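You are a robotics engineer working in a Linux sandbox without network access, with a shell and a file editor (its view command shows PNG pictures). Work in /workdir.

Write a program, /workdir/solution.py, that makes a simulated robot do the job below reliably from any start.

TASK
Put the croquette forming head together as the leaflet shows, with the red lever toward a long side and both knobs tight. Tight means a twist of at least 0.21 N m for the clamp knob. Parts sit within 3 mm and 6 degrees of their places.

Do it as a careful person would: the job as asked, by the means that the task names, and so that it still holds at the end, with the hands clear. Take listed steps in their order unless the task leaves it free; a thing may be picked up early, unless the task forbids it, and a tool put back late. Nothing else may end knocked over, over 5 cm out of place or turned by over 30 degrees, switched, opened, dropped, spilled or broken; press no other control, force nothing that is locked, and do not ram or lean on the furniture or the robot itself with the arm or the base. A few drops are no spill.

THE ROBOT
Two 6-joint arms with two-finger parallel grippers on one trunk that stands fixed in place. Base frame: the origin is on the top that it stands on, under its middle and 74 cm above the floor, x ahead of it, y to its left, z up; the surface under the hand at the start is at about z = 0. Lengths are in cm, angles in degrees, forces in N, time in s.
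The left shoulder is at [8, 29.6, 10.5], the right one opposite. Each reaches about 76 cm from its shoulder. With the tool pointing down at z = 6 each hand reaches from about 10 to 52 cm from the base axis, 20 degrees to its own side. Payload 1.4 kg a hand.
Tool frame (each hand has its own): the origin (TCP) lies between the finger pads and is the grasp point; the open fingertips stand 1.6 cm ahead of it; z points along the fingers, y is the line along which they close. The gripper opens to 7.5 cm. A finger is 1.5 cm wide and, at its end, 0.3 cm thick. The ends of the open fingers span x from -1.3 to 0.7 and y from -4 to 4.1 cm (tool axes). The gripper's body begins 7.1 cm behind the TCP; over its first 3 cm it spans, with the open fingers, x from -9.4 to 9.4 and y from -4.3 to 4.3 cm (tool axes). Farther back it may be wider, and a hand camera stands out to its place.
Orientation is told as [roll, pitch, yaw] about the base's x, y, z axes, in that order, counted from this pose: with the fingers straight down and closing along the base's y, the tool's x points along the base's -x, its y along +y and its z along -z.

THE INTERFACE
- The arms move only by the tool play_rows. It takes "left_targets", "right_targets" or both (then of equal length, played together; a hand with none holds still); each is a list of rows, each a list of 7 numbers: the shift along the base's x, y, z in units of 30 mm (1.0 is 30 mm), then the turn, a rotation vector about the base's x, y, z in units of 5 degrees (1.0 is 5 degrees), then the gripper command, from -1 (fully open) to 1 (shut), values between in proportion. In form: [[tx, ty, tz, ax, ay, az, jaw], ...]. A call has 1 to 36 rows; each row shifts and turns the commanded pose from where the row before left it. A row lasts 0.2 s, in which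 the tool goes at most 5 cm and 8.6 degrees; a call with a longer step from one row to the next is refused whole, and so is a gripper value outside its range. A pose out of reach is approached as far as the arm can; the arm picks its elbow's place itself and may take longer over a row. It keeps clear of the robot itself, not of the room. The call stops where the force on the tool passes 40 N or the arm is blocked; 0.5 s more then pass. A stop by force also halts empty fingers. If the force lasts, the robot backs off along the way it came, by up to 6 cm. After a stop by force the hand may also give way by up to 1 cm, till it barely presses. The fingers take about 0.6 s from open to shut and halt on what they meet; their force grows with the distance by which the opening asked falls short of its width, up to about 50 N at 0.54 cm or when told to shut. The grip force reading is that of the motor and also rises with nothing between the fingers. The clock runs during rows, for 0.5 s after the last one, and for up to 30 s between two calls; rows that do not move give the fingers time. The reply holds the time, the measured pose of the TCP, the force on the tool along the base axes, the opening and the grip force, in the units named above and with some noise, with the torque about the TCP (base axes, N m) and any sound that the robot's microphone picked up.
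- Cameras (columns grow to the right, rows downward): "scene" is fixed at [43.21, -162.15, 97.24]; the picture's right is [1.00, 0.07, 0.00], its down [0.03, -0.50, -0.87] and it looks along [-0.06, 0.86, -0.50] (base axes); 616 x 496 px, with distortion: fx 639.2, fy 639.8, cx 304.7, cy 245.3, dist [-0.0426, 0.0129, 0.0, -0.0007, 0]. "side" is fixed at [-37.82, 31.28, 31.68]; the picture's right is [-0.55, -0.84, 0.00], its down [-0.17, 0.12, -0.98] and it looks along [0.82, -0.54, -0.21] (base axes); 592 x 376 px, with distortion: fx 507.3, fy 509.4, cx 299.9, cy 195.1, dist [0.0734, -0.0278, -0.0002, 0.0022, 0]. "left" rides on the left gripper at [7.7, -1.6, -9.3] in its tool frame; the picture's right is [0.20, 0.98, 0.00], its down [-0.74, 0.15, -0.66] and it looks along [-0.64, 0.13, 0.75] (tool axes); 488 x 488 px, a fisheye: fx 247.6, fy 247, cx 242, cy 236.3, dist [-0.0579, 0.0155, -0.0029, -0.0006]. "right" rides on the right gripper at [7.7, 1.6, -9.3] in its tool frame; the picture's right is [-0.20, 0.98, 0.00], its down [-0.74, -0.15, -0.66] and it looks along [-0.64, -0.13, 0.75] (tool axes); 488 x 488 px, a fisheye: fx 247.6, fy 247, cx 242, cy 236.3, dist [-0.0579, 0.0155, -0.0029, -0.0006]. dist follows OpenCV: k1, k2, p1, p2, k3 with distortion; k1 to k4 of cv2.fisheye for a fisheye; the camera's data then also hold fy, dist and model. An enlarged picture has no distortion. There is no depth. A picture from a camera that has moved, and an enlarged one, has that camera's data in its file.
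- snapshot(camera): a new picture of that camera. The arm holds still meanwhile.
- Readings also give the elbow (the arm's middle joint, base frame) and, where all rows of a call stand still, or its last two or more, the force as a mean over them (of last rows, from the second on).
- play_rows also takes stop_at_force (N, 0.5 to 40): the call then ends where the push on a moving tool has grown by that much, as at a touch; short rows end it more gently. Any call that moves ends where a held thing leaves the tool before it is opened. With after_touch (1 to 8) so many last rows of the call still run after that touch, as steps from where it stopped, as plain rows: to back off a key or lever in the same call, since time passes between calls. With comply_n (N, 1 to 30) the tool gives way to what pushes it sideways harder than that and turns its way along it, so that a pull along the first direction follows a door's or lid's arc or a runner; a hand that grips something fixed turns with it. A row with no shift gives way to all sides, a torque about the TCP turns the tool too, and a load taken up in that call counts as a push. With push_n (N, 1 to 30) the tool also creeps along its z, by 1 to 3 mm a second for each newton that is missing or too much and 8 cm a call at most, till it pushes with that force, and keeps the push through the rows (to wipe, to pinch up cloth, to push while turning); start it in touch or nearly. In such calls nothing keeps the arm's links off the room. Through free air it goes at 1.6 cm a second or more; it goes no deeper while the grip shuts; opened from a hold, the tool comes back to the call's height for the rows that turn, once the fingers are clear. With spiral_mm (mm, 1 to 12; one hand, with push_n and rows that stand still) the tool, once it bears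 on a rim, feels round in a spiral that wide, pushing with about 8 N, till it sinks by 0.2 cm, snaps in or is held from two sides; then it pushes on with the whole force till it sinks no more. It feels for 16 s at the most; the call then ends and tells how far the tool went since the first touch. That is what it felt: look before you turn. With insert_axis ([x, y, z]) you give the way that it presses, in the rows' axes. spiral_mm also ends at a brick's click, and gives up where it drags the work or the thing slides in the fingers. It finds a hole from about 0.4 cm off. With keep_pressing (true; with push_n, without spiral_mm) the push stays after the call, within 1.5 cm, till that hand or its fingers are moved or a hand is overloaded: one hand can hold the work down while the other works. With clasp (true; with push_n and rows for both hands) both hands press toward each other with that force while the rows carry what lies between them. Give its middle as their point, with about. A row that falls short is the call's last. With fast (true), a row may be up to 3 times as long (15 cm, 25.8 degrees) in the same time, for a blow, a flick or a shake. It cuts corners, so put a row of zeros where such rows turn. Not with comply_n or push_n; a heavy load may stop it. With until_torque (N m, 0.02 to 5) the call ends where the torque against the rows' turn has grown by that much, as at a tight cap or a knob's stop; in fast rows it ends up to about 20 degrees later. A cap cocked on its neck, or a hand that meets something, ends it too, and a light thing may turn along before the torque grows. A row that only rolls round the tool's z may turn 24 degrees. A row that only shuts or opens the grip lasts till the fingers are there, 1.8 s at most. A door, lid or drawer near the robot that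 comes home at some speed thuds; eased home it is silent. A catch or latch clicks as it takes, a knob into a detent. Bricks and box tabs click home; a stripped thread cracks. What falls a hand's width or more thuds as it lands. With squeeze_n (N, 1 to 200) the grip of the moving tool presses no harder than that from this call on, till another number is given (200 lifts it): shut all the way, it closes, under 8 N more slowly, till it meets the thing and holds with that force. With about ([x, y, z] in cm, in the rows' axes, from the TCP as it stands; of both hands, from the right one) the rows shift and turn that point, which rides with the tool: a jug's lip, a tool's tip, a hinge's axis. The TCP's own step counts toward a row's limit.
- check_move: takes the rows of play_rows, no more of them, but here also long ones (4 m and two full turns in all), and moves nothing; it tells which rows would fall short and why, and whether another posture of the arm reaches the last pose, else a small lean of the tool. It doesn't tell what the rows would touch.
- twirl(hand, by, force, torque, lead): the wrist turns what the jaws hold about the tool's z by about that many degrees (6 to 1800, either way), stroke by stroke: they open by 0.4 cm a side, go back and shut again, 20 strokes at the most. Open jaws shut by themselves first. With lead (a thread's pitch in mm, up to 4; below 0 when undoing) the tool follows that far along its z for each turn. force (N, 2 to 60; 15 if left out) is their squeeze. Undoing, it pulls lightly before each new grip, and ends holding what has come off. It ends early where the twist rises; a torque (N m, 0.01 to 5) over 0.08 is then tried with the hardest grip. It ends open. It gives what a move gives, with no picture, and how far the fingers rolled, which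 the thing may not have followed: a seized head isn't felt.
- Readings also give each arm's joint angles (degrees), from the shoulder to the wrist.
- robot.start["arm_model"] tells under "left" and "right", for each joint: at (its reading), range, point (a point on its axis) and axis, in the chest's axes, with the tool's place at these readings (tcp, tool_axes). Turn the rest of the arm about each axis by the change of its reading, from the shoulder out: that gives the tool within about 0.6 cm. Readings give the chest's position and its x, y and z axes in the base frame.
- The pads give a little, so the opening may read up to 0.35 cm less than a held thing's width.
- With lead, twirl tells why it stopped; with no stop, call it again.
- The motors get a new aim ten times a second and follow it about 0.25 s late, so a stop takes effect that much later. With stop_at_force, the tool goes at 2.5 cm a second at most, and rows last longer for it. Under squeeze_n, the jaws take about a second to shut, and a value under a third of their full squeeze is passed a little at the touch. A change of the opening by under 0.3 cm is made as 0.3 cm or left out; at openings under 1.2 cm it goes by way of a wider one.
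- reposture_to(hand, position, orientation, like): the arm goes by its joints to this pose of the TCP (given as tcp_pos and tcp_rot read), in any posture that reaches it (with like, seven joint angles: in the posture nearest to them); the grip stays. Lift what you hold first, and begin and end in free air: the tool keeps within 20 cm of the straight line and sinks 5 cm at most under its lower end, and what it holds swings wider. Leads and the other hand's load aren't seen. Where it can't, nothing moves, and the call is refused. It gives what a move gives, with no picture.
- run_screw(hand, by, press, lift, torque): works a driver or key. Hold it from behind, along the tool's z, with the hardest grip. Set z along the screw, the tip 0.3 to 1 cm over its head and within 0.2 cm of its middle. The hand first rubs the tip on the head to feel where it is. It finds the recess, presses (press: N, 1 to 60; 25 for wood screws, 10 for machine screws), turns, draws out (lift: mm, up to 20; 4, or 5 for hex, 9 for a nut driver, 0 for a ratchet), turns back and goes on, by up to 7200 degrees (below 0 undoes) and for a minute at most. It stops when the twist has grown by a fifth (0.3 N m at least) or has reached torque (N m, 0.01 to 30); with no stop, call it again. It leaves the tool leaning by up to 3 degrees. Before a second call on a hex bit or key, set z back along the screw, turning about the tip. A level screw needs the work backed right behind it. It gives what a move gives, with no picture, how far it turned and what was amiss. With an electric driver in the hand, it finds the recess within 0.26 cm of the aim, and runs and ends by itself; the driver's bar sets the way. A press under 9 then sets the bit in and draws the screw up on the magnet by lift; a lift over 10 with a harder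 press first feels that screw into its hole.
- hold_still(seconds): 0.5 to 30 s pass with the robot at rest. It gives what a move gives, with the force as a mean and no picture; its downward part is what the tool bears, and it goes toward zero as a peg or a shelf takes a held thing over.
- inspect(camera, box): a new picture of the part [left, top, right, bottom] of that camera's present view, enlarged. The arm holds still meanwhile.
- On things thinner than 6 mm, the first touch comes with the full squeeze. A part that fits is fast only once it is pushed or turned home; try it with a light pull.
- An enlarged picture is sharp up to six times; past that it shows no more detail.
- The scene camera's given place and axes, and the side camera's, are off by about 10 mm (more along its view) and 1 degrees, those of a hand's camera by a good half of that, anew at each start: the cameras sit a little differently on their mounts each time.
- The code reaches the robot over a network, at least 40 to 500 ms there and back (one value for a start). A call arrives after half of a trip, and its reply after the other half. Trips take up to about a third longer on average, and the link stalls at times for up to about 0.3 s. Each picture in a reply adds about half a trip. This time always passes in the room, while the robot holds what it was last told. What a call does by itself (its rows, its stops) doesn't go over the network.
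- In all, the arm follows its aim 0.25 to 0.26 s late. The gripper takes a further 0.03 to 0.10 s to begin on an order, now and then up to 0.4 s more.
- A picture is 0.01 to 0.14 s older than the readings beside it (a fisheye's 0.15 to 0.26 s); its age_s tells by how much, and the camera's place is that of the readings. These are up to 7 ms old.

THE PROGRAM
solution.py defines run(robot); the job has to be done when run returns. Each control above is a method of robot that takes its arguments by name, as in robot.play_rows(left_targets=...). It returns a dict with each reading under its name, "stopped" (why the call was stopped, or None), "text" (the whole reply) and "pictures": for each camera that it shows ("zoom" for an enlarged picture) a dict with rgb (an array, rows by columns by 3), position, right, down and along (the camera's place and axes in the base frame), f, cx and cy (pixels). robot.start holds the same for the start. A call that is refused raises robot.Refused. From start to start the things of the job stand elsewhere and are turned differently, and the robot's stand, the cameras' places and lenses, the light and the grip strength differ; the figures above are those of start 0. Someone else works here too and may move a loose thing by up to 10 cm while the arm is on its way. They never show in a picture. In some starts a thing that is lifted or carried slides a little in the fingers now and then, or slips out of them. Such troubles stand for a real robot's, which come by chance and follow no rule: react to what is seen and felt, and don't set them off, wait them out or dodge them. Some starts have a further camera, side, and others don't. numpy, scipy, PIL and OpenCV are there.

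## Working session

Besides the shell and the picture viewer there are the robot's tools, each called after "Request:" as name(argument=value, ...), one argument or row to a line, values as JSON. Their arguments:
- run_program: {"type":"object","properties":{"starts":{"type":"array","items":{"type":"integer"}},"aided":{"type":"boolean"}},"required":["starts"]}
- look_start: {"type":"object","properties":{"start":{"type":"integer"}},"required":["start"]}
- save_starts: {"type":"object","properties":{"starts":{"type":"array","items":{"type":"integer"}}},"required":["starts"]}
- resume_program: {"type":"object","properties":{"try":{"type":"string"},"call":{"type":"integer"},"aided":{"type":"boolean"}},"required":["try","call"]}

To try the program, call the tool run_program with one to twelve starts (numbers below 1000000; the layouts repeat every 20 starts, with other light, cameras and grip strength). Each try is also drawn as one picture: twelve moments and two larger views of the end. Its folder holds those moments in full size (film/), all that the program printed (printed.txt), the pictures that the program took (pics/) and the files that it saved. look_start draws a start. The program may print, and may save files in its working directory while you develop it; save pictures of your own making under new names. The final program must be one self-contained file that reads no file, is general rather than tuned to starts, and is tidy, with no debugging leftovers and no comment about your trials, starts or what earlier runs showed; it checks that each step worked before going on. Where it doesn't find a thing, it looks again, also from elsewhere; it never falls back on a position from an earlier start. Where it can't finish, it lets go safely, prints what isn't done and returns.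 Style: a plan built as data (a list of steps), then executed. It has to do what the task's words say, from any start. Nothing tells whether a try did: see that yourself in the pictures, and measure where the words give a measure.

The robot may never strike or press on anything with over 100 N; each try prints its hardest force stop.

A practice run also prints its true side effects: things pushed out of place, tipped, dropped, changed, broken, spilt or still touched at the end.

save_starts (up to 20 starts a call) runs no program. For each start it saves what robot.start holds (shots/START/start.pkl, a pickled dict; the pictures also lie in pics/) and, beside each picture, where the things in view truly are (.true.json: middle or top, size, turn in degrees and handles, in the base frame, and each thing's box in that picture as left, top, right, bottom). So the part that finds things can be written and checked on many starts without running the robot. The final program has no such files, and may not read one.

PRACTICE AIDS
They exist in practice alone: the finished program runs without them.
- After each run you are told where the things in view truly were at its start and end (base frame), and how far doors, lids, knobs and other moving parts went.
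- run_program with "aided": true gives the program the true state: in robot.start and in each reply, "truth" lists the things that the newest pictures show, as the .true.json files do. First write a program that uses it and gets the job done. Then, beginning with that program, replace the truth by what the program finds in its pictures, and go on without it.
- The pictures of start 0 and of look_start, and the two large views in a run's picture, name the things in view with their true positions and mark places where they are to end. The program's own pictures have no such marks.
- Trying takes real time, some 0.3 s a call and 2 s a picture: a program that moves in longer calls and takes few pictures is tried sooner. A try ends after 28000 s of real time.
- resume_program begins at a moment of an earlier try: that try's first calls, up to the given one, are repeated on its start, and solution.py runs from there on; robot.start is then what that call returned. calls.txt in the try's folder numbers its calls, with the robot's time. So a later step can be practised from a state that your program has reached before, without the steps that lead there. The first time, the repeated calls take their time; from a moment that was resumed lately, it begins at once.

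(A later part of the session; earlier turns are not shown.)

```bash
cd /workdir && cat src/grasp.py src/find.py
```

```text
# ---------------------------------------------------------------- choosing grasps

# ways: where the fingertips go and how the hand is turned (part frame); twins: turns that leave the part alike;
# rise: how far above its grasp the hand is clear of the part; leans: how the fingers may lean against the part's axis;
# safe_lean: beyond it the fingers tend to ride off the part; askew: by how many degrees it may tilt as it is put down.
LEANS = (0, 7, 14, 20, 26, 32, 38, 42, 45, 47, 49, 51, -12, -24)
Grip = namedtuple("Grip", "ways width twins rise leans safe_lean askew", defaults=[LEANS, 180, 0])
ALL_ROUND = range(0, 360, 5)
GRIPS = {
    "jaw": Grip([((PEG[0], PEG[1], 1.6), yaw) for yaw in range(0, 360, 15)], 1.2, [0], 2.3),
    "ring": Grip([((*polar(3.47, a), 0.03), a + side) for a in range(-45, 226, 15) for side in (90, -90)],
                 4.2, [0], 1.6, safe_lean=20),
    "bridge": Grip([((0, 0, 0.12), 0)], 5.5, [0, 180], 1.8),
    "sleeve": Grip([((0, 0, 1.7), 0)], 1.8, ALL_ROUND, 2.4),
    "knob": Grip([((0, 0, 0.6), 0), ((0, 0, 1.15), 0)], 2.9, ALL_ROUND, 2.2),
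    "nozzle": Grip([((0, 0, 1.8), 0)], 4.0, ALL_ROUND, 2.5),
    "tube": Grip([((0, 0, 3.3), 0)], 2.4, ALL_ROUND, 2.1),
}
# Good for moving a part nearer, but not firm enough for fitting it.
SPARE_GRIPS = {"ring": [Grip([((0, -LEVER, 1.0), yaw) for yaw in range(0, 360, 15)], 1.8, [0], 3.2)]}
# For parts that have fallen over; a hand that leans by RIGHTING_LEAN against one clears the table before and after.
RIGHTING_LEAN, LAID_ASKEW = -43, 20
SIDE_LEANS = (-90, 90, -70, 110, -60, 60, 57, 55, 125, 135, -46, RIGHTING_LEAN, -41, -131, -135)
SIDE_HEIGHTS = {"sleeve": [2.0], "knob": [0.95, 0.35], "nozzle": [1.8], "tube": [3.2, 2.95]}
SIDE_GRIPS = {
    kind: Grip([((0, 0, z), 180) for z in heights], GRIPS[kind].width, range(0, 360, 15), 3.0, SIDE_LEANS, askew=6)
    for kind, heights in SIDE_HEIGHTS.items()
}
GRIP_POINT = np.array([-0.1, 0.0, FINGER_TIP])
STEEPEST_FITTING = 26
PICK_GAP, RELEASE_GAP = 1.7, 0.8
BAD_GRASP = np.array([0.2, 0.2, 0.2, 0.8])
ROLLS = (0, 14, -14, 22, -22)
EASY_GRASP, DETOUR_COST = 3.0, 1.5
Grasp = namedtuple("Grasp", "cost part grip hand target")
NO_GRASP = Grasp(np.inf, None, None, None, None)


def hand_on(way, lean):
    """The tool's pose in the part's frame."""
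    point, yaw = way
    slope = np.sin(np.radians(lean))
    return tool_pose(np.add(point, (*polar(0.5 * slope, yaw), 0.45 * abs(slope))), yaw, lean) @ pose(p=-GRIP_POINT)


def awkwardness(arm, relief, T, opening, rise, sway=0.0):
    """A cost for having the hand at T and up to rise above it; infinite where it cannot be."""
    top = T if arm.margin(T) <= 1.5 else arm.above(T, rise, sway)
    margin = min(arm.margin(T), arm.margin(top))
    if margin <= 1.5:
        return np.inf
    points = hand_points(round(opening, 1))
    points = apply(T, points) + (0.15 - 0.09 * (np.linalg.norm(points, axis=1) - 3.5).clip(0))[:, None] * UP
    if relief.clearance(points, 0.25) < 0:
        return np.inf
    tight = sum(cost for room, cost in ((0.5, 1.0), (1.0, 0.5), (1.75, 0.25)) if relief.clearance(points, room) < 0)
    strain = 0.08 * max(0, 12 - margin) + 0.15 * max(arm.stretch(T), arm.stretch(top) - 4)
    return tight + strain + 0.3 * arm.joints(T)[5] ** 2 + 3 * abs(T[2, 1])


def screened(arm, relief, T, part):
    """The share of the part that other things hide from the camera when the hand is at T."""
    points = part.shape.points
    P = np.linspace(apply(part.T, points[::len(points) // 16]), apply(T, arm.mount[:3, 3]), 25)[1:].reshape(-1, 3)
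    return (P[:, 2] < relief.under(P, 0.0)).reshape(24, -1).any(0).mean()


def crowding(bench, part, T):
    """A cost for how near the part, if put at T, would come to those that still lie about."""
    here = apply(T, part.shape.points[::10])[:, None, :2]
    gaps = [np.linalg.norm(here - other.points()[::10, :2], axis=2).min()
            for other in bench.parts if other.seat is None and other is not part]
    return sum(np.interp(room, (1.0, 2.5, 5.0), (6.0, 1.0, 0.0)) for room in gaps)


def has_failed(bench, T):
    return any(np.allclose(T, bad, rtol=0, atol=BAD_GRASP) for bad in bench.bad_grasps)


def pick_cost(arm, bench, relief, part, grip, T):
    if has_failed(bench, T):
        return np.inf
    cost = awkwardness(arm, relief, T, grip.width + PICK_GAP, grip.rise, 0.5)
    return cost + 4 * screened(arm, relief, raised(T, grip.rise), part) ** 2 if cost < np.inf else cost


def rolled(hand, roll):
    """The hand tipped sideways about its fingertips."""
    tips = pose(p=apply(hand, GRIP_POINT))
    return tips @ pose(turn(np.radians(roll) * unit(cross(hand[:3, 1], UP)))) @ inv(tips) @ hand


def best_grasp(arm, bench, parts, grip, targets, rise, steepest=180, roll=0):
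    """The easiest way to take one of the parts to one of the target poses."""
    best, reliefs = NO_GRASP, [bench.relief(part) for part in parts]
    there = reliefs[0] if len(parts) == 1 else bench.relief()
    crowded = np.array([crowding(bench, parts[0], T) for T in targets], float)
    tilt = 90 * (1 - round(parts[0].T[2, 2]))
    for lean, way in product(grip.leans, grip.ways):
        slant = 0.03 * abs(abs(lean) - tilt) + 5 * (abs(lean) > grip.safe_lean)
        if slant >= best.cost or abs(lean) > steepest:
            continue
        turned, puts = ([flat(0, 0, twin) @ hand_on(way, lean - less) for twin in grip.twins]
                        for less in (0, np.sign(lean) * grip.askew))
        cost, part, G = min(((slant + pick_cost(arm, bench, relief, part, grip, part.T @ rolled(G, roll)), part, G)
                             for part, relief in zip(parts, reliefs) for G in turned), key=lambda pick: pick[0])
        for (target, extra), put in product(zip(targets, crowded - crowded.min(initial=np.inf)), puts):
            if cost + extra < best.cost:
                total = cost + extra + awkwardness(arm, there, target @ put, grip.width + RELEASE_GAP, rise)
                if total < best.cost:
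                    best = Grasp(total, part, grip, rolled(G, roll), target @ put @ inv(G))
    return best


def nearer_grasp(arm, bench, parts):
    """A way to move one of the parts to a free spot; the hand tips sideways only if it must."""
    best, kind = NO_GRASP, parts[0].kind
    for roll, grip, part in product(ROLLS, [GRIPS[kind], *SPARE_GRIPS.get(kind, [])], parts):
        if best.cost > EASY_GRASP:
            grasp = best_grasp(arm, bench, [part], grip, free_spots(arm, bench, part), grip.rise, roll=roll)
            best = min(best, grasp, key=lambda g: g.cost)
    return best


def righting_grasp(arm, bench, part):
    """A way to stand a fallen part up, or else to lay it where that can be done."""
    grip, relief, lying = SIDE_GRIPS[part.kind], bench.relief(part), free_spots(arm, bench, part, LYING[part.kind])
    hand = hand_on(grip.ways[0], RIGHTING_LEAN)
    handy = [T for T in lying if awkwardness(arm, relief, T @ hand, grip.width + PICK_GAP, grip.rise) < 1.0]
    grasp = best_grasp(arm, bench, [part], grip, free_spots(arm, bench, part), grip.rise)
    if grasp.cost < 2 * EASY_GRASP:
        return grasp
    for spots, askew in product((handy, lying), (grip.askew, LAID_ASKEW)):
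        grasp = best_grasp(arm, bench, [part], grip._replace(askew=askew), spots, grip.rise)
        if grasp is not NO_GRASP:
            break
    return grasp


def choose_grasp(arm, bench, parts, targets, rise):
    """The grasp to go on with, and whether it takes a part to a target or only to a better place."""
    standing = [part for part in parts if not has_fallen(part.T)]
    if not standing:
        return righting_grasp(arm, bench, parts[0]), False
    direct = best_grasp(arm, bench, standing, GRIPS[parts[0].kind], targets, rise, STEEPEST_FITTING)
    detour = nearer_grasp(arm, bench, standing) if direct.cost > EASY_GRASP else NO_GRASP
    return (detour, False) if detour.cost + DETOUR_COST < direct.cost else (direct, True)


def free_spots(arm, bench, part, tilt=0):
    """Poses on empty table amid the places where parts have lain; roomy ones within easy reach, if there are any."""
    relief, spots = bench.relief(part), []
    known = cv2.convexHull(np.vstack(bench.used).astype(np.float32))
    headings = {0: range(0, PERIODS.get(part.kind, 45), 45), 180: (140, 180, 220)}.get(tilt, (0, 110, 180, 250))
    for room, radii, step in ((2.5, (28, 34, 40), 8), (1.25, range(22, 48, 3), 6)):
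        for radius, azimuth, heading in product(radii, range(-20, 80, step), headings):
            x, y = arm.chain.base[:2] + polar(radius, azimuth)
            T = resting(part.kind, x, y, heading + (azimuth if tilt else 0), tilt)
            empty = relief.under(apply(T, part.shape.points[::6]), room).max() < 0.05
            if empty and cv2.pointPolygonTest(known, (x, y), True) > 3:
                spots.append(T)
        if len(spots) > 3:
            break
    return spots


def propped(part, T, hold, askew):
    """A held part's pose T on the table, tipped up by so many degrees to make room for the hand."""
    middle, axis = pose(p=apply(T, middle_of(part.kind))), unit(cross(UP, (T @ inv(hold))[:3, 2]))
    T = middle @ pose(turn(np.radians(askew) * axis)) @ inv(middle) @ T
    return raised(T, -(part.shape.points @ T[2, :3]).min() - T[2, 3])


def place_to_lay(arm, bench, part, grip, hold):
    """Where a held part is best put down; a flat one may be let go at a slant from which it falls right side up."""
    relief, tilts, best, least = bench.relief(part), tilts_of(part.kind), None, np.inf
    for tilt, askew in product(sorted({*tilts, 180}), (0, 15, 30, 40, 48, 56)):
        handicap = 4 * (tilt > 0) + 8 * (tilt not in tilts) + askew * (0.06 if part.kind in PERIODS else 0.4)
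        for spot in free_spots(arm, bench, part, tilt) if handicap < least else []:
            extra = handicap + crowding(bench, part, spot)
            for twin in grip.twins if extra < least else []:
                T = propped(part, spot @ flat(0, 0, twin), hold, askew)
                hand, opening = T @ inv(hold), round(grip.width + RELEASE_GAP, 1)
                cost = extra + awkwardness(arm, relief, hand, opening, 2.0)
                if cost < least and arm.stands.clearance(apply(backed(hand, 6.0), hand_points(opening)), 3.0) > 0:
                    best, least = T, cost
    if best is None:
        raise Trouble(f"there is no room to put the {part.kind} down")
    return best


STROKE_STEP, KNOB_OPENING = 10, 4.6


def best_stroke(arm, bench, knob):
    """Poses of the hand about the knob's foot, in clockwise order, for the longest stroke that the arm can make."""
    foot, relief, best = pose(p=knob.T[:3, 3]), bench.relief(knob), []
    azimuth, _ = arm.polar(knob.middle())

    def feasible(hand):
        return np.isfinite(awkwardness(arm, relief, raised(foot @ hand, -0.8), KNOB_OPENING, 1.5))

    for lean in (0, 7, 14, 20, 26, 32):
        hands = [hand_on(((0, 0, 0.7), azimuth + a), lean) for a in range(90, -91, -STROKE_STEP)]
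        longest = max((list(span) for possible, span in groupby(hands, feasible) if possible), key=len, default=[])
        if len(longest) > len(best) + 2:
            best = longest
    if len(best) < 5:
        raise Trouble("the hand cannot turn the knob")
    return best


# ---------------------------------------------------------------- finding things on the table

FACES = {"plate": PLATE_TOP, "ring": RING_TOP, "bridge": BRIDGE_TOP, "jaw": JAW_TOP,
         "nozzle": NOZZLE_TOP, "sleeve": SLEEVE_TOP, "knob": KNOB_TOP, "tube": TUBE_TOP}
PERIODS = {"plate": 180, "ring": 360, "bridge": 180, "jaw": 360}
# The parts that can fall over, by how many degrees they lean on their sides, and those that differ end from end.
LYING = {"sleeve": 90, "knob": 90, "nozzle": 90, "tube": 82.7}
TWO_ENDED = ("knob", "nozzle", "tube")
# How far off a pose may be (cm and radians) before it is fitted.
UNCALIBRATED = np.array([1.5, 1.5, 1.5, 0.08, 0.08, 0.1])
CALIBRATED = np.array([0.5, 0.5, 0.25, 0.012, 0.012, 0.05])
RESTING = np.array([0.6, 0.6, 0.2, 0.008, 0.008, 0.1])


def middle_of(kind):
    """The middle of a part's main body, in its own frame."""
    return np.array([3.5, 0.9, 0.0]) if kind == "jaw" else FACES[kind] / 2 * UP * (kind in LYING)


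def has_fallen(T):
    return T[2, 2] < 0.5


def tilts_of(kind):
    """The ways in which a part can rest, as degrees of tilt."""
    return [0] + [LYING.get(kind)] * (kind in LYING) + [180] * (kind in TWO_ENDED)


def heading_of(T):
    return np.degrees(np.arctan2(T[1, 2], T[0, 2])) if has_fallen(T) else yaw_of(T)


def about_middle(kind, T):
    """A part as a body in a level frame at its middle, and that frame's pose."""
    middle = pose(about_z(heading_of(T)), apply(T, middle_of(kind)))
    return [(SHAPES[kind], inv(middle) @ T)], middle


def resting(kind, x, y, heading, tilt=0):
    """The pose of a part that rests on the table with its middle at x, y."""
    if not tilt:
        return flat(x, y, heading) @ pose(p=-middle_of(kind) * (1, 1, 0))
    T = flat(x, y, heading) @ pose(turn([0, np.radians(tilt), 0])) @ pose(p=-middle_of(kind))
    return raised(T, -apply(T, SHAPES[kind].points)[:, 2].min())


def laid_flat(kind, T):
    tilt = min(tilts_of(kind), key=lambda tilt: abs(np.cos(np.radians(tilt)) - T[2, 2]))
    return resting(kind, *apply(T, middle_of(kind))[:2], heading_of(T), tilt)


def overturned(kind, T):
    """The pose of a round part that has been turned end over end where it is."""
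    return laid_flat(kind, T @ pose(DOWN_AXES, 2 * middle_of(kind)))


def plan_of(kind, tilt):
    """The edges by which a resting part is known from above: their points, their tangents and their height."""
    shape, T, lying = SHAPES[kind], resting(kind, 0, 0, 0, tilt), 0 < tilt < 180
    points, tangents = shape.edges(np.array([-100.0, 0, 0])) if lying else (shape.points, shape.tangents)
    level = apply(T, middle_of(kind))[2] if lying else FACES[kind]
    chosen = np.nonzero(np.abs(apply(T, points)[:, 2] - level) < (0.4 if lying else 0.09))[0]
    chosen = chosen[np.linspace(0, len(chosen) - 1, 90 if lying or kind in PERIODS else 48).astype(int)]
    return apply(T, points[chosen]), tangents[chosen] @ T[:3, :3].T, level


class Overhead:
    """A picture redrawn as the level z would look from straight above."""

    def __init__(self, view, z=1.4, centre=None, half=36.0, cell=0.15, steepest=66):
        self.view, self.z, self.cell, self.eye = view, z, cell, view.T[:3, 3]
        self.corner = (self.eye[:2] if centre is None else centre[:2]) - half
        self.n = 4 * int(half / cell / 2)
        P = self.places(np.stack(np.meshgrid(np.arange(self.n), np.arange(self.n)), -1))
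        seen = apply(inv(view.T), P)
        uv = view.project(seen)
        self.image = view.sample(uv)
        clear = view.clear(seen[2::4, 2::4].reshape(-1, 3), 0.2).reshape(self.n // 4, -1)
        self.valid = cv2.resize(clear.astype(np.float32), None, fx=4, fy=4) > 0.9
        self.valid &= unit(self.eye - P)[..., 2] > np.cos(np.radians(steepest))
        self.fields = {}

    def places(self, cells):
        return np.concatenate([self.corner + self.cell * cells, np.full(cells.shape[:-1] + (1,), self.z)], -1)

    def field(self, blur, stride):
        if (blur, stride) not in self.fields:
            self.fields[blur, stride] = (edge_directions(self.image, blur) * self.valid)[:, ::stride, ::stride]
        return self.fields[blur, stride]

    def matches(self, kind, most, tilt=0, slack=0.0, least=0.3):
        """The likeliest poses of a part that rests on the table, as (score, pose)."""
        points, tangents, level = plan_of(kind, tilt)
        scale = (self.eye[2] - self.z) / (self.eye[2] - level)
        stride = 2 if kind in PERIODS else 1
        field = self.field(2 * stride + round(slack / self.cell), stride)
        yaws = np.arange(0, 360, 7.5) if 0 < tilt < 180 or kind == "jaw" else np.arange(0, PERIODS.get(kind, 1), 4)
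        pad, n = int(12 * scale / self.cell / stride), field.shape[1]
        field = np.pad(field, ((0, 0), (pad, pad), (pad, pad))).astype(np.uint16)
        best, best_yaw = np.zeros((n, n), np.uint16), np.zeros((n, n))
        for yaw in yaws:
            R = about_z(yaw)
            at = np.round(points @ R.T * scale / self.cell / stride).astype(int) + pad
            normal = tangents @ (about_z(90) @ R).T
            total = np.zeros_like(best)
            for k, (x, y, _) in zip(direction_index(normal), at):
                total += field[k, y:y + n, x:x + n]
            best_yaw[total > best] = yaw
            best = np.maximum(best, total)
        best = best / (255 * len(points))
        found = []
        while len(found) < most and best.max() > least:
            y, x = np.unravel_index(best.argmax(), best.shape)
            p = self.eye + (self.places(stride * np.array([x, y])) - self.eye) / scale
            found.append((float(best[y, x]), resting(kind, p[0], p[1], best_yaw[y, x], tilt)))
            cv2.circle(best, (int(x), int(y)), int(1.2 / self.cell / stride), 0, -1)
        return found


def fit_part(view, kind, T, spread=RESTING, others=(), reach=6):
    """Refine a part's pose T (base frame) in one picture."""
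    bodies, middle = about_middle(kind, T)
    eye = inv(view.T)
    fit = fit_edges(view, bodies, eye @ middle, spread, [(s, eye @ B) for s, B in others], reach)
    return fit._replace(X=view.T @ fit.X @ bodies[0][1])


def seek_part(view, kind, T, others, span):
    """Fit a loose part that is expected within span (cm) of the pose T."""
    bodies, middle = about_middle(kind, T)
    fit = seek(view, bodies, middle, CALIBRATED, others, span)
    return fit._replace(X=fit.X @ bodies[0][1])


def seek(view, bodies, T, spread, others, span=1.0, swing=0.06):
    """Fit bodies that are expected within span (cm) and swing (radians) of the pose T (base frame)."""
    eye = inv(view.T)
    others = [(shape, eye @ B) for shape, B in others]
    across = (span, min(span / 10, 0.1))
    grid = lattice(across, across, None, None, None, (swing, 0.02) if swing else None)
    start, _ = best_shift(view, bodies, eye @ T, grid, others, blur=4)
    fit = fit_edges(view, bodies, start, spread, others, reach=10, prior=eye @ T)
    return fit._replace(X=view.T @ fit.X)


def spot_plate(views, guesses=(), load=()):
    """The pose of the plate, which may bear a load [(shape, seat)], or None if the pictures do not show it."""
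    fits = []
    for view in views:
        for T in [*guesses, *(T for _, T in Overhead(view).matches("plate", 2, slack=0.8))]:
            for reach in (14, 6):
                fit = fit_part(view, "plate", T, UNCALIBRATED, [(shape, T @ seat) for shape, seat in load], reach)
                T = fit.X
            fits.append(fit)
    best = max(fits, key=lambda fit: fit.share * min(1.0, fit.count / 500), default=None)
    return laid_flat("plate", best.X) if best and best.share > 0.42 else None


def vote(views, shape, poses, blur):
    """How well the shape's edges agree with all the pictures, for each of the poses."""
    pick = np.linspace(0, len(shape.points) - 1, 110).astype(int)
    ends = np.r_[shape.points[pick], shape.points[pick] + 0.2 * shape.tangents[pick]]
    scores = np.zeros(len(poses))
    for view in views:
        X = inv(view.T) @ poses
        uv = view.project((ends @ X[:, :3, :3].transpose(0, 2, 1) + X[:, None, :3, 3]).astype(np.float32))
        uv, ahead = uv[:, :len(pick)], uv[:, len(pick):]
        kind = (direction_index((ahead - uv).reshape(-1, 2)).reshape(len(poses), -1) + 4) % 8
        field = view.directions(blur)
        x, y = np.clip(uv + 0.5, 0, len(field[0]) - 1).astype(int).transpose(2, 0, 1)
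        scores += ((field[kind, y, x] - field.mean(0, np.float32)[y, x]) * view.shows(uv, 12)).mean(1)
    return scores


def find_leaflet(views, base):
    """The pose of the leaflet, which stands facing the arm's base."""
    shape, rough = SHAPES["leaflet"], []
    offsets = np.array([flat(x, y) for x in np.arange(-36, 37, 2.0) for y in np.arange(36, 76, 1.5)])
    for yaw in np.arange(-110, 11, 3.0):
        poses = flat(base[0], base[1], yaw) @ offsets
        scores = vote(views, shape, poses, 8)
        rough.append((scores.max(), poses[scores.argmax()]))
    around = np.array([flat(d[0], d[1], d[5]) for d in lattice((2.4, 0.4), (1.6, 0.4), None, None, None, (3, 0.75))])
    poses = np.vstack([T @ around for _, T in sorted(rough, key=lambda r: -r[0])[:5]])
    return poses[vote(views, shape, poses, 3).argmax()]
```

Request:
run_program(
  starts=[124,125,126,127,128,129,130,131,132,133,134,135],
)

```text
start 124: the program ran to its end; ended at 1455 s after 641 calls; force stops 0; side effects: none; picture: runs/039_start124/film.png
truly, at the start (base frame, cm): forming head plate middle [45.2, -30.2, 3.6], turned -43.0 degrees; iris jaw middle [29.5, -3.8, 1.5], turned 144.0 degrees; iris jaw middle [35.9, 1.5, 1.5], turned 52.0 degrees; iris jaw middle [25.1, -10.3, 1.5], turned 133.0 degrees; iris jaw middle [28.2, -22.9, 1.5], turned 39.0 degrees; iris jaw middle [33.7, -15.7, 1.5], turned -124.0 degrees; iris jaw middle [42.2, -4.8, 1.5], turned 151.0 degrees; drive ring middle [61.3, -39.9, 1.7], turned 131.0 degrees; bridge plate middle [27.0, -43.6, 0.5], turned 7.0 degrees; dough nozzle middle [61.3, -24.3, 1.7], turned -49.0 degrees; filling tube middle [56.1, -19.1, 2.2], turned -61.0 degrees; spacer sleeve middle [48.4, -44.7, 1.6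], turned -179.0 degrees; spacer sleeve middle [41.6, -55.5, 1.6], turned 146.0 degrees; clamp knob middle [23.6, -27.9, 0.9], turned 165.0 degrees; clamp knob middle [46.3, -12.2, 0.9], turned 172.0 degrees; forming head leaflet middle [61.7, 2.1, 13.3], turned -45.0 degrees
truly, at the end (base frame, cm): forming head plate middle [45.2, -30.2, 3.6], turned -43.0 degrees; iris jaw middle [42.4, -28.7, 3.1], turned 138.0 degrees; iris jaw middle [45.4, -33.3, 3.1], turned -103.0 degrees; iris jaw middle [47.7, -28.4, 3.1], turned 17.0 degrees; iris jaw middle [47.9, -31.5, 3.1], turned -42.0 degrees; iris jaw middle [42.6, -31.9, 3.1], turned -162.0 degrees; iris jaw middle [45.0, -27.0, 3.1], turned 78.0 degrees; drive ring middle [46.7, -28.5, 4.7], turned 137.0 degrees; bridge plate middle [45.1, -30.1, 5.3], turned -43.0 degrees; dough nozzle middle [45.1, -30.2, 6.6], turned -56.0 degrees; filling tube middle [45.1, -30.2, 7.5], turned -78.0 degrees; spacer sleeve middle [51.0, -35.4, 3.2], turned -168.0 degrees; spacer sleeve middle [39.4, -24.8, 3.2], turned -171.0 degrees; clamp knob middle [39.4, -24.9, 6.7], turned 167.0 degrees; clamp knob middle [50.9, -35.4, 6.7], turned 116.0 degrees
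The forming head is put together.

start 125: the program ran to its end; ended at 1648 s after 692 calls; force stops 0; side effects: none; picture: runs/039_start125/film.png
truly, at the start (base frame, cm): forming head plate middle [36.1, -13.5, 3.6], turned -48.0 degrees; iris jaw middle [12.6, -15.3, 1.5], turned 110.0 degrees; iris jaw middle [33.5, 13.3, 1.5], turned -151.0 degrees; iris jaw middle [18.6, -2.1, 1.5], turned 46.0 degrees; iris jaw middle [25.9, 6.0, 1.5], turned 35.0 degrees; iris jaw middle [10.9, 12.6, 1.5], turned -18.0 degrees; iris jaw middle [50.3, -4.0, 1.5], turned -133.0 degrees; drive ring middle [51.0, -23.6, 1.7], turned 137.0 degrees; bridge plate middle [30.3, -38.6, 0.5], turned 147.0 degrees; dough nozzle middle [58.2, -13.4, 1.7], turned 174.0 degrees; filling tube middle [56.5, -6.8, 2.2], turned 28.0 degrees; spacer sleeve middle [61.0, -25.8, 1.6], turned 93.0 degrees; spacer sleeve middle [20.7, -13.1, 1.6], turned -107.0 degrees; clamp knob middle [24.1, -17.3, 0.9], turned 156.0 degrees; clamp knob middle [44.0, 0.5, 0.9], turned 142.0 degrees; forming head leaflet middle [53.6, 16.9, 13.3], turned -45.0 degrees
truly, at the end (base frame, cm): forming head plate middle [36.0, -13.5, 3.6], turned -48.0 degrees; iris jaw middle [33.4, -11.9, 3.1], turned 132.0 degrees; iris jaw middle [33.3, -15.0, 3.1], turned -168.0 degrees; iris jaw middle [38.8, -12.1, 3.1], turned 12.0 degrees; iris jaw middle [38.7, -15.2, 3.1], turned -48.0 degrees; iris jaw middle [35.9, -16.7, 3.1], turned -107.0 degrees; iris jaw middle [36.2, -10.4, 3.1], turned 71.0 degrees; drive ring middle [37.7, -12.2, 4.7], turned 132.0 degrees; bridge plate middle [36.0, -13.6, 5.3], turned 131.0 degrees; dough nozzle middle [36.1, -13.5, 6.6], turned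 -179.0 degrees; filling tube middle [36.1, -13.6, 7.5], turned 32.0 degrees; spacer sleeve middle [30.9, -7.6, 3.2], turned 123.0 degrees; spacer sleeve middle [41.3, -19.3, 3.2], turned -136.0 degrees; clamp knob middle [41.2, -19.4, 6.7], turned 109.0 degrees; clamp knob middle [30.9, -7.7, 6.7], turned 115.0 degrees
The forming head is put together.

start 126: the program ran to its end; ended at 1498 s after 637 calls; force stops 0; side effects: none; picture: runs/039_start126/film.png
truly, at the start (base frame, cm): forming head plate middle [40.4, -12.4, 3.6], turned -40.0 degrees; iris jaw middle [12.2, 2.5, 1.5], turned 91.0 degrees; iris jaw middle [23.9, -18.6, 1.5], turned 144.0 degrees; iris jaw middle [20.8, 12.0, 1.5], turned -67.0 degrees; iris jaw middle [27.5, -0.6, 1.5], turned 24.0 degrees; iris jaw middle [49.6, -4.7, 1.5], turned 48.0 degrees; iris jaw middle [32.8, 12.6, 1.5], turned -152.0 degrees; drive ring middle [55.0, -28.1, 1.7], turned -112.0 degrees; bridge plate middle [24.8, -32.0, 0.5], turned 32.0 degrees; dough nozzle middle [34.0, -36.3, 1.7], turned 19.0 degrees; filling tube middle [43.3, 4.6, 2.2], turned -135.0 degrees; spacer sleeve middle [37.6, -26.5, 1.6], turned -47.0 degrees; spacer sleeve middle [49.1, -38.9, 1.6], turned -97.0 degrees; clamp knob middle [62.3, -8.4, 0.9], turned -105.0 degrees; forming head leaflet middle [52.2, 16.5, 13.3], turned -45.0 degrees; enamel mug middle [64.0, 58.9, 20.9], turned -155.0 degrees
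truly, at the end (base frame, cm): forming head plate middle [40.4, -12.4, 3.6], turned -40.0 degrees; iris jaw middle [43.2, -13.7, 3.1], turned -40.0 degrees; iris jaw middle [37.5, -11.2, 3.1], turned 139.0 degrees; iris jaw middle [37.8, -14.3, 3.1], turned -161.0 degrees; iris jaw middle [40.7, -15.5, 3.1], turned -100.0 degrees; iris jaw middle [42.8, -10.5, 3.1], turned 20.0 degrees; iris jaw middle [40.0, -9.3, 3.1], turned 79.0 degrees; drive ring middle [38.9, -14.1, 4.7], turned -40.0 degrees; bridge plate middle [40.3, -12.4, 5.3], turned -40.0 degrees; dough nozzle middle [40.3, -12.4, 6.6], turned 58.0 degrees; filling tube middle [40.3, -12.4, 7.5], turned -149.0 degrees; spacer sleeve middle [46.4, -17.4, 3.2], turned -56.0 degrees; spacer sleeve middle [34.5, -7.3, 3.2], turned -37.0 degrees; clamp knob middle [34.4, -7.3, 6.7], turned -149.0 degrees; clamp knob middle [46.3, -17.4, 6.7], turned 63.0 degrees
The forming head is put together.

start 127: the program ran to its end; ended at 1858 s after 839 calls; force stops 0; side effects: none; picture: runs/039_start127/film.png
truly, at the start (base frame, cm): forming head plate middle [46.5, -17.2, 3.6], turned -37.0 degrees; iris jaw middle [18.0, -33.2, 1.5], turned -95.0 degrees; iris jaw middle [22.6, -20.8, 1.5], turned -139.0 degrees; iris jaw middle [31.8, 10.6, 1.5], turned -103.0 degrees; iris jaw middle [30.3, -11.4, 1.5], turned -156.0 degrees; iris jaw middle [61.3, -11.6, 1.5], turned -135.0 degrees; iris jaw middle [40.0, -1.7, 1.5], turned -40.0 degrees; drive ring middle [62.9, -34.0, 1.7], turned -100.0 degrees; bridge plate middle [37.6, -29.9, 0.5], turned -44.0 degrees; dough nozzle middle [66.3, -16.4, 1.7], turned -114.0 degrees; filling tube middle [55.0, -4.4, 2.2], turned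 3.0 degrees; spacer sleeve middle [36.4, -36.7, 1.6], turned 129.0 degrees; spacer sleeve middle [46.2, -41.8, 1.6], turned -120.0 degrees; clamp knob middle [30.9, -0.2, 0.9], turned -65.0 degrees; clamp knob middle [52.4, -43.5, 0.9], turned -62.0 degrees; forming head leaflet middle [58.4, 11.7, 13.3], turned -44.0 degrees
truly, at the end (base frame, cm): forming head plate middle [46.5, -17.2, 3.6], turned -37.0 degrees; iris jaw middle [48.9, -15.3, 3.1], turned 24.0 degrees; iris jaw middle [47.0, -20.4, 3.1], turned -95.0 degrees; iris jaw middle [49.4, -18.4, 3.1], turned -36.0 degrees; iris jaw middle [43.5, -16.2, 3.1], turned 142.0 degrees; iris jaw middle [45.9, -14.2, 3.1], turned 82.0 degrees; iris jaw middle [44.1, -19.3, 3.1], turned -157.0 degrees; drive ring middle [47.7, -15.6, 4.7], turned 143.0 degrees; bridge plate middle [46.6, -17.3, 5.3], turned -37.0 degrees; dough nozzle middle [46.6, -17.4, 6.6], turned -144.0 degrees; filling tube middle [46.6, -17.4, 7.5], turned 3.0 degrees; spacer sleeve middle [52.8, -22.0, 3.2], turned 154.0 degrees; spacer sleeve middle [40.3, -12.5, 3.2], turned -79.0 degrees; clamp knob middle [52.8, -21.9, 6.7], turned -120.0 degrees; clamp knob middle [40.3, -12.6, 6.7], turned -66.0 degrees
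first knob on its stud: the knob is not where it was
The forming head is put together.

start 128: the program ran to its end; ended at 2274 s after 1087 calls; force stops 0; side effects: none; picture: runs/039_start128/film.png
truly, at the start (base frame, cm): forming head plate middle [50.6, -18.7, 3.6], turned -42.0 degrees; iris jaw middle [17.2, -24.8, 1.5], turned 140.0 degrees; iris jaw middle [34.8, -9.6, 1.5], turned 39.0 degrees; iris jaw middle [25.0, -15.6, 1.5], turned -21.0 degrees; iris jaw middle [29.5, 13.4, 1.5], turned 167.0 degrees; iris jaw middle [44.5, -0.1, 1.5], turned 165.0 degrees; iris jaw middle [35.8, 4.0, 1.5], turned 114.0 degrees; drive ring middle [62.6, -31.8, 1.7], turned 141.0 degrees; bridge plate middle [39.9, -29.1, 0.5], turned -40.0 degrees; dough nozzle middle [51.1, -41.0, 1.7], turned 78.0 degrees; filling tube middle [20.7, -6.3, 2.2], turned 62.0 degrees; spacer sleeve middle [38.3, -47.2, 1.6], turned -98.0 degrees; spacer sleeve middle [51.2, -48.6, 1.6], turned -25.0 degrees; clamp knob middle [38.4, -39.1, 0.9], turned -1.0 degrees; clamp knob middle [74.1, -19.7, 0.9], turned 152.0 degrees; forming head leaflet middle [58.6, 10.2, 13.3], turned -44.0 degrees
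truly, at the end (base frame, cm): forming head plate middle [50.6, -18.7, 3.6], turned -42.0 degrees; iris jaw middle [50.3, -15.6, 3.1], turned 78.0 degrees; iris jaw middle [50.8, -21.8, 3.1], turned -101.0 degrees; iris jaw middle [48.0, -20.5, 3.1], turned -161.0 degrees; iris jaw middle [53.4, -20.1, 3.1], turned -41.0 degrees; iris jaw middle [53.1, -17.0, 3.1], turned 19.0 degrees; iris jaw middle [47.7, -17.4, 3.1], turned 137.0 degrees; drive ring middle [51.9, -17.1, 4.7], turned 139.0 degrees; bridge plate middle [50.5, -18.7, 5.3], turned -42.0 degrees; dough nozzle middle [50.5, -18.7, 6.6], turned 105.0 degrees; filling tube middle [50.5, -18.6, 7.5], turned 16.0 degrees; spacer sleeve middle [56.5, -23.9, 3.2], turned -63.0 degrees; spacer sleeve middle [44.8, -13.5, 3.2], turned 23.0 degrees; clamp knob middle [56.4, -23.9, 6.7], turned -7.0 degrees; clamp knob middle [44.8, -13.5, 6.7], turned 165.0 degrees
jaw 4 on its pin: the hand cannot get at the jaw
jaw 4 on its pin: the hand cannot get at the jaw
jaw 4 on its pin: the jaw is not where it was
The forming head is put together.

start 129: the program ran to its end; ended at 1750 s after 639 calls; force stops 0; side effects: none; picture: runs/039_start129/film.png
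truly, at the start (base frame, cm): forming head plate middle [42.0, -12.5, 3.6], turned -34.0 degrees; iris jaw middle [15.9, -20.0, 1.5], turned -102.0 degrees; iris jaw middle [18.8, 1.5, 1.5], turned 92.0 degrees; iris jaw middle [42.3, 7.1, 1.5], turned -127.0 degrees; iris jaw middle [9.2, -11.9, 1.5], turned 85.0 degrees; iris jaw middle [28.1, 7.5, 1.5], turned -60.0 degrees; iris jaw middle [21.8, -10.0, 1.5], turned 38.0 degrees; drive ring middle [54.8, -24.8, 1.7], turned 135.0 degrees; bridge plate middle [30.5, -21.7, 0.5], turned -42.0 degrees; dough nozzle middle [61.0, -11.3, 1.7], turned 92.0 degrees; filling tube middle [50.6, -2.7, 2.2], turned -109.0 degrees; spacer sleeve middle [43.4, -32.2, 1.6], turned 106.0 degrees; spacer sleeve middle [50.2, -35.0, 1.6], turned 38.0 degrees; clamp knob middle [27.1, 18.9, 0.9], turned 167.0 degrees; clamp knob middle [24.3, -26.2, 0.9], turned -179.0 degrees; forming head leaflet middle [53.6, 16.9, 13.3], turned -45.0 degrees
truly, at the end (base frame, cm): forming head plate middle [41.9, -12.5, 3.6], turned -34.0 degrees; iris jaw middle [39.0, -11.6, 3.1], turned 146.0 degrees; iris jaw middle [44.2, -10.4, 3.1], turned 27.0 degrees; iris jaw middle [41.3, -9.5, 3.1], turned 87.0 degrees; iris jaw middle [44.9, -13.5, 3.1], turned -34.0 degrees; iris jaw middle [39.6, -14.6, 3.1], turned -154.0 degrees; iris jaw middle [42.6, -15.6, 3.1], turned -94.0 degrees; drive ring middle [43.2, -10.9, 4.7], turned 146.0 degrees; bridge plate middle [41.9, -12.5, 5.3], turned -34.0 degrees; dough nozzle middle [42.0, -12.6, 6.6], turned 54.0 degrees; filling tube middle [42.0, -12.6, 7.5], turned -103.0 degrees; spacer sleeve middle [48.5, -16.9, 3.2], turned 124.0 degrees; spacer sleeve middle [35.5, -8.1, 3.2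], turned 79.0 degrees; clamp knob middle [35.5, -8.1, 6.7], turned 113.0 degrees; clamp knob middle [48.4, -16.8, 6.7], turned 175.0 degrees
The forming head is put together.

start 130: the program ran to its end; ended at 1533 s after 629 calls; force stops 0; side effects: none; picture: runs/039_start130/film.png
truly, at the start (base frame, cm): forming head plate middle [39.2, -14.3, 3.6], turned -43.0 degrees; iris jaw middle [12.9, -13.9, 1.5], turned -173.0 degrees; iris jaw middle [19.8, 17.9, 1.5], turned 43.0 degrees; iris jaw middle [16.2, -4.8, 1.5], turned -137.0 degrees; iris jaw middle [26.8, -4.1, 1.5], turned 29.0 degrees; iris jaw middle [42.3, 4.0, 1.5], turned -37.0 degrees; iris jaw middle [29.9, 6.4, 1.5], turned 161.0 degrees; drive ring middle [60.8, -19.9, 1.7], turned 145.0 degrees; bridge plate middle [31.8, -26.4, 0.5], turned -42.0 degrees; dough nozzle middle [47.3, -28.7, 1.7], turned -104.0 degrees; filling tube middle [47.7, -5.0, 2.2], turned 50.0 degrees; spacer sleeve middle [55.6, -32.5, 1.6], turned -150.0 degrees; spacer sleeve middle [27.1, -43.1, 1.6], turned 157.0 degrees; clamp knob middle [54.4, -8.3, 0.9], turned -73.0 degrees; clamp knob middle [33.6, 14.6, 0.9], turned -49.0 degrees; forming head leaflet middle [54.5, 15.8, 13.3], turned -45.0 degrees
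truly, at the end (base frame, cm): forming head plate middle [39.2, -14.3, 3.6], turned -43.0 degrees; iris jaw middle [36.4, -12.9, 3.1], turned 137.0 degrees; iris jaw middle [41.8, -12.5, 3.1], turned 17.0 degrees; iris jaw middle [39.0, -11.1, 3.1], turned 77.0 degrees; iris jaw middle [39.4, -17.4, 3.1], turned -103.0 degrees; iris jaw middle [41.9, -15.7, 3.1], turned -43.0 degrees; iris jaw middle [36.6, -16.0, 3.1], turned -163.0 degrees; drive ring middle [40.7, -12.6, 4.7], turned 137.0 degrees; bridge plate middle [39.2, -14.3, 5.3], turned -43.0 degrees; dough nozzle middle [39.2, -14.2, 6.6], turned -78.0 degrees; filling tube middle [39.2, -14.2, 7.5], turned 46.0 degrees; spacer sleeve middle [33.5, -8.9, 3.2], turned -107.0 degrees; spacer sleeve middle [44.9, -19.6, 3.2], turned -175.0 degrees; clamp knob middle [33.5, -9.0, 6.7], turned -90.0 degrees; clamp knob middle [44.9, -19.6, 6.7], turned -121.0 degrees
The forming head is put together.

start 131: the program ran to its end; ended at 1455 s after 662 calls; force stops 0; side effects: none; picture: runs/039_start131/film.png
truly, at the start (base frame, cm): forming head plate middle [40.6, -12.2, 3.6], turned -44.0 degrees; iris jaw middle [18.8, -4.4, 1.5], turned -154.0 degrees; iris jaw middle [50.5, -2.2, 1.5], turned -33.0 degrees; iris jaw middle [15.4, -18.4, 1.5], turned -92.0 degrees; iris jaw middle [16.2, 13.0, 1.5], turned -90.0 degrees; iris jaw middle [28.5, -0.9, 1.5], turned -151.0 degrees; iris jaw middle [26.0, 9.3, 1.5], turned 12.0 degrees; drive ring middle [56.7, -25.8, 1.7], turned 129.0 degrees; bridge plate middle [31.1, -18.8, 0.5], turned -43.0 degrees; dough nozzle middle [35.6, -39.5, 1.7], turned -131.0 degrees; filling tube middle [41.4, 2.4, 2.2], turned -105.0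 degrees; spacer sleeve middle [44.3, -31.5, 1.6], turned -84.0 degrees; spacer sleeve middle [23.3, -32.8, 1.6], turned 107.0 degrees; clamp knob middle [28.8, -36.5, 0.9], turned 93.0 degrees; clamp knob middle [58.4, -9.1, 0.9], turned 10.0 degrees; forming head leaflet middle [53.6, 15.4, 13.3], turned -44.0 degrees
truly, at the end (base frame, cm): forming head plate middle [40.5, -12.2, 3.6], turned -44.0 degrees; iris jaw middle [37.7, -10.8, 3.1], turned 136.0 degrees; iris jaw middle [43.1, -10.6, 3.1], turned 17.0 degrees; iris jaw middle [40.4, -9.1, 3.1], turned 76.0 degrees; iris jaw middle [40.6, -15.4, 3.1], turned -102.0 degrees; iris jaw middle [37.9, -14.0, 3.1], turned -164.0 degrees; iris jaw middle [43.3, -13.7, 3.1], turned -43.0 degrees; drive ring middle [42.1, -10.7, 4.7], turned 136.0 degrees; bridge plate middle [40.6, -12.2, 5.3], turned -44.0 degrees; dough nozzle middle [40.5, -12.2, 6.6], turned -81.0 degrees; filling tube middle [40.4, -12.3, 7.5], turned -124.0 degrees; spacer sleeve middle [46.2, -17.6, 3.2], turned -66.0 degrees; spacer sleeve middle [34.9, -6.8, 3.2], turned -178.0 degrees; clamp knob middle [46.2, -17.6, 6.7], turned 98.0 degrees; clamp knob middle [34.9, -6.8, 6.7], turned 6.0 degrees
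jaw 3 on its pin: something has been moved
The forming head is put together.

start 132: the program ran to its end; ended at 1528 s after 696 calls; force stops 0; side effects: none; picture: runs/039_start132/film.png
truly, at the start (base frame, cm): forming head plate middle [41.8, -20.0, 3.6], turned -45.0 degrees; iris jaw middle [30.3, 1.9, 1.5], turned 44.0 degrees; iris jaw middle [25.0, -12.2, 1.5], turned 91.0 degrees; iris jaw middle [20.7, -19.0, 1.5], turned -142.0 degrees; iris jaw middle [41.1, -3.2, 1.5], turned -35.0 degrees; iris jaw middle [15.1, -6.9, 1.5], turned 177.0 degrees; iris jaw middle [17.7, 7.3, 1.5], turned -16.0 degrees; drive ring middle [52.1, -36.0, 1.7], turned 119.0 degrees; bridge plate middle [23.9, -34.6, 0.5], turned 64.0 degrees; dough nozzle middle [64.4, -15.8, 1.7], turned -82.0 degrees; filling tube middle [7.3, -4.1, 2.2], turned 38.0 degrees; spacer sleeve middle [34.1, -38.3, 1.6], turned -156.0 degrees; spacer sleeve middle [27.3, -42.8, 1.6], turned -140.0 degrees; clamp knob middle [47.3, -7.9, 0.9], turned 46.0 degrees; clamp knob middle [56.4, -14.1, 0.9], turned -155.0 degrees; forming head leaflet middle [48.5, 13.3, 13.3], turned -48.0 degrees
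truly, at the end (base frame, cm): forming head plate middle [41.7, -20.0, 3.6], turned -45.0 degrees; iris jaw middle [44.3, -18.3, 3.1], turned 15.0 degrees; iris jaw middle [41.6, -16.9, 3.1], turned 75.0 degrees; iris jaw middle [39.1, -21.7, 3.1], turned -165.0 degrees; iris jaw middle [44.4, -21.5, 3.1], turned -43.0 degrees; iris jaw middle [38.9, -18.5, 3.1], turned 135.0 degrees; iris jaw middle [41.8, -23.1, 3.1], turned -103.0 degrees; drive ring middle [43.2, -18.4, 4.7], turned 135.0 degrees; bridge plate middle [41.7, -20.0, 5.3], turned -45.0 degrees; dough nozzle middle [41.7, -20.1, 6.6], turned -88.0 degrees; filling tube middle [41.7, -20.1, 7.5], turned 119.0 degrees; spacer sleeve middle [36.2, -14.5, 3.2], turned -117.0 degrees; spacer sleeve middle [47.3, -25.5, 3.2], turned -116.0 degrees; clamp knob middle [36.2, -14.5, 6.7], turned 4.0 degrees; clamp knob middle [47.3, -25.5, 6.7], turned 163.0 degrees
bridge on the studs: the arm stopped (stopped in row 5 (right hand): the held thing left the tool; the commanded pose is now the measured one)
The forming head is put together.

start 133: the program ran to its end; ended at 1702 s after 724 calls; force stops 0; side effects: none; picture: runs/039_start133/film.png
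truly, at the start (base frame, cm): forming head plate middle [39.8, -14.0, 3.6], turned -48.0 degrees; iris jaw middle [14.8, 3.9, 1.5], turned -151.0 degrees; iris jaw middle [9.0, -7.9, 1.5], turned 54.0 degrees; iris jaw middle [26.7, -1.3, 1.5], turned 72.0 degrees; iris jaw middle [35.9, 4.7, 1.5], turned -52.0 degrees; iris jaw middle [52.0, -6.6, 1.5], turned 122.0 degrees; iris jaw middle [29.1, 15.9, 1.5], turned -75.0 degrees; drive ring middle [58.9, -20.5, 1.7], turned -40.0 degrees; bridge plate middle [25.4, -30.2, 0.5], turned -26.0 degrees; dough nozzle middle [47.4, -32.9, 1.7], turned -33.0 degrees; filling tube middle [15.6, 15.8, 2.2], turned 165.0 degrees; spacer sleeve middle [31.6, -45.4, 1.6], turned -66.0 degrees; spacer sleeve middle [53.1, -30.3, 1.6], turned 110.0 degrees; clamp knob middle [49.3, 0.3, 0.9], turned 43.0 degrees; clamp knob middle [43.8, 2.6, 0.9], turned 112.0 degrees; forming head leaflet middle [54.3, 16.5, 13.3], turned -45.0 degrees
truly, at the end (base frame, cm): forming head plate middle [39.7, -14.0, 3.6], turned -48.0 degrees; iris jaw middle [37.0, -12.4, 3.1], turned 132.0 degrees; iris jaw middle [42.4, -12.6, 3.1], turned 13.0 degrees; iris jaw middle [42.3, -15.7, 3.1], turned -47.0 degrees; iris jaw middle [39.6, -17.2, 3.1], turned -106.0 degrees; iris jaw middle [39.7, -10.9, 3.1], turned 72.0 degrees; iris jaw middle [37.0, -15.6, 3.1], turned -168.0 degrees; drive ring middle [41.3, -12.5, 4.7], turned 133.0 degrees; bridge plate middle [39.7, -14.0, 5.3], turned -48.0 degrees; dough nozzle middle [39.6, -14.1, 6.6], turned 47.0 degrees; filling tube middle [39.6, -14.1, 7.5], turned 114.0 degrees; spacer sleeve middle [34.5, -8.3, 3.2], turned -3.0 degrees; spacer sleeve middle [45.0, -19.8, 3.2], turned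 117.0 degrees; clamp knob middle [34.5, -8.3, 6.7], turned 22.0 degrees; clamp knob middle [45.0, -19.8, 6.7], turned 63.0 degrees
second sleeve on its stud: something has been moved
nozzle in the bridge: the arm stopped (stopped in row 5 (right hand): the held thing left the tool; the commanded pose is now the measured one)
The forming head is put together.

start 134: the program ran to its end; ended at 1465 s after 648 calls; force stops 0; side effects: none; picture: runs/039_start134/film.png
truly, at the start (base frame, cm): forming head plate middle [40.7, -14.0, 3.6], turned -48.0 degrees; iris jaw middle [10.0, -7.3, 1.5], turned -150.0 degrees; iris jaw middle [40.8, 7.5, 1.5], turned -17.0 degrees; iris jaw middle [16.2, -23.0, 1.5], turned -10.0 degrees; iris jaw middle [31.3, 10.6, 1.5], turned 46.0 degrees; iris jaw middle [28.4, -3.4, 1.5], turned 170.0 degrees; iris jaw middle [14.1, 2.3, 1.5], turned 153.0 degrees; drive ring middle [57.7, -22.8, 1.7], turned 142.0 degrees; bridge plate middle [27.5, -36.1, 0.5], turned -20.0 degrees; dough nozzle middle [61.8, -8.7, 1.7], turned -143.0 degrees; filling tube middle [28.0, 17.8, 2.2], turned 114.0 degrees; spacer sleeve middle [44.0, -29.1, 1.6], turned 2.0 degrees; spacer sleeve middle [26.1, -15.8, 1.6], turned 151.0 degrees; clamp knob middle [47.9, -0.3, 0.9], turned 114.0 degrees; clamp knob middle [52.5, -5.3, 0.9], turned 30.0 degrees; forming head leaflet middle [53.0, 18.2, 13.3], turned -45.0 degrees
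truly, at the end (base frame, cm): forming head plate middle [40.7, -14.0, 3.6], turned -48.0 degrees; iris jaw middle [40.7, -10.9, 3.1], turned 72.0 degrees; iris jaw middle [43.3, -12.5, 3.1], turned 12.0 degrees; iris jaw middle [40.6, -17.1, 3.1], turned -107.0 degrees; iris jaw middle [43.3, -15.7, 3.1], turned -48.0 degrees; iris jaw middle [38.0, -12.4, 3.1], turned 132.0 degrees; iris jaw middle [37.9, -15.5, 3.1], turned -168.0 degrees; drive ring middle [42.1, -12.5, 4.7], turned 133.0 degrees; bridge plate middle [40.6, -13.9, 5.3], turned -48.0 degrees; dough nozzle middle [40.6, -14.0, 6.6], turned -148.0 degrees; filling tube middle [40.6, -14.0, 7.5], turned 76.0 degrees; spacer sleeve middle [35.4, -8.2, 3.2], turned 39.0 degrees; spacer sleeve middle [46.0, -19.8, 3.2], turned 117.0 degrees; clamp knob middle [45.9, -19.8, 6.7], turned 69.0 degrees; clamp knob middle [35.4, -8.2, 6.7], turned 21.0 degrees
jaw 2 on its pin: something has been moved
The forming head is put together.

start 135: the program ran to its end; ended at 1487 s after 662 calls; force stops 0; side effects: none; picture: runs/039_start135/film.png
truly, at the start (base frame, cm): forming head plate middle [43.6, -24.4, 3.6], turned -40.0 degrees; iris jaw middle [26.4, -42.5, 1.5], turned -179.0 degrees; iris jaw middle [14.4, -2.0, 1.5], turned 19.0 degrees; iris jaw middle [25.8, -23.5, 1.5], turned -139.0 degrees; iris jaw middle [14.1, -25.0, 1.5], turned 54.0 degrees; iris jaw middle [39.2, -3.4, 1.5], turned -169.0 degrees; iris jaw middle [28.7, -15.1, 1.5], turned -148.0 degrees; drive ring middle [58.3, -35.4, 1.7], turned 135.0 degrees; bridge plate middle [36.6, -34.2, 0.5], turned -45.0 degrees; dough nozzle middle [47.3, -9.8, 1.7], turned -25.0 degrees; filling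 tube middle [25.2, -8.4, 2.2], turned -133.0 degrees; spacer sleeve middle [53.9, -20.7, 1.6], turned -21.0 degrees; spacer sleeve middle [68.1, -38.1, 1.6], turned -116.0 degrees; clamp knob middle [50.5, -15.8, 0.9], turned -22.0 degrees; clamp knob middle [45.1, -44.8, 0.9], turned -153.0 degrees; forming head leaflet middle [54.0, 8.1, 13.3], turned -44.0 degrees
truly, at the end (base frame, cm): forming head plate middle [43.5, -24.4, 3.6], turned -40.0 degrees; iris jaw middle [46.3, -25.8, 3.1], turned -39.0 degrees; iris jaw middle [43.8, -27.6, 3.1], turned -100.0 degrees; iris jaw middle [41.0, -26.3, 3.1], turned -161.0 degrees; iris jaw middle [43.2, -21.3, 3.1], turned 80.0 degrees; iris jaw middle [46.1, -22.6, 3.1], turned 20.0 degrees; iris jaw middle [40.7, -23.2, 3.1], turned 139.0 degrees; drive ring middle [44.9, -22.9, 4.7], turned 139.0 degrees; bridge plate middle [43.5, -24.4, 5.3], turned -41.0 degrees; dough nozzle middle [43.5, -24.4, 6.6], turned -45.0 degrees; filling tube middle [43.5, -24.5, 7.5], turned -174.0 degrees; spacer sleeve middle [49.5, -29.5, 3.2], turned -27.0 degrees; spacer sleeve middle [37.6, -19.3, 3.2], turned -87.0 degrees; clamp knob middle [37.6, -19.4, 6.7], turned -74.0 degrees; clamp knob middle [49.5, -29.5, 6.7], turned -158.0 degrees
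The forming head is put together.
```

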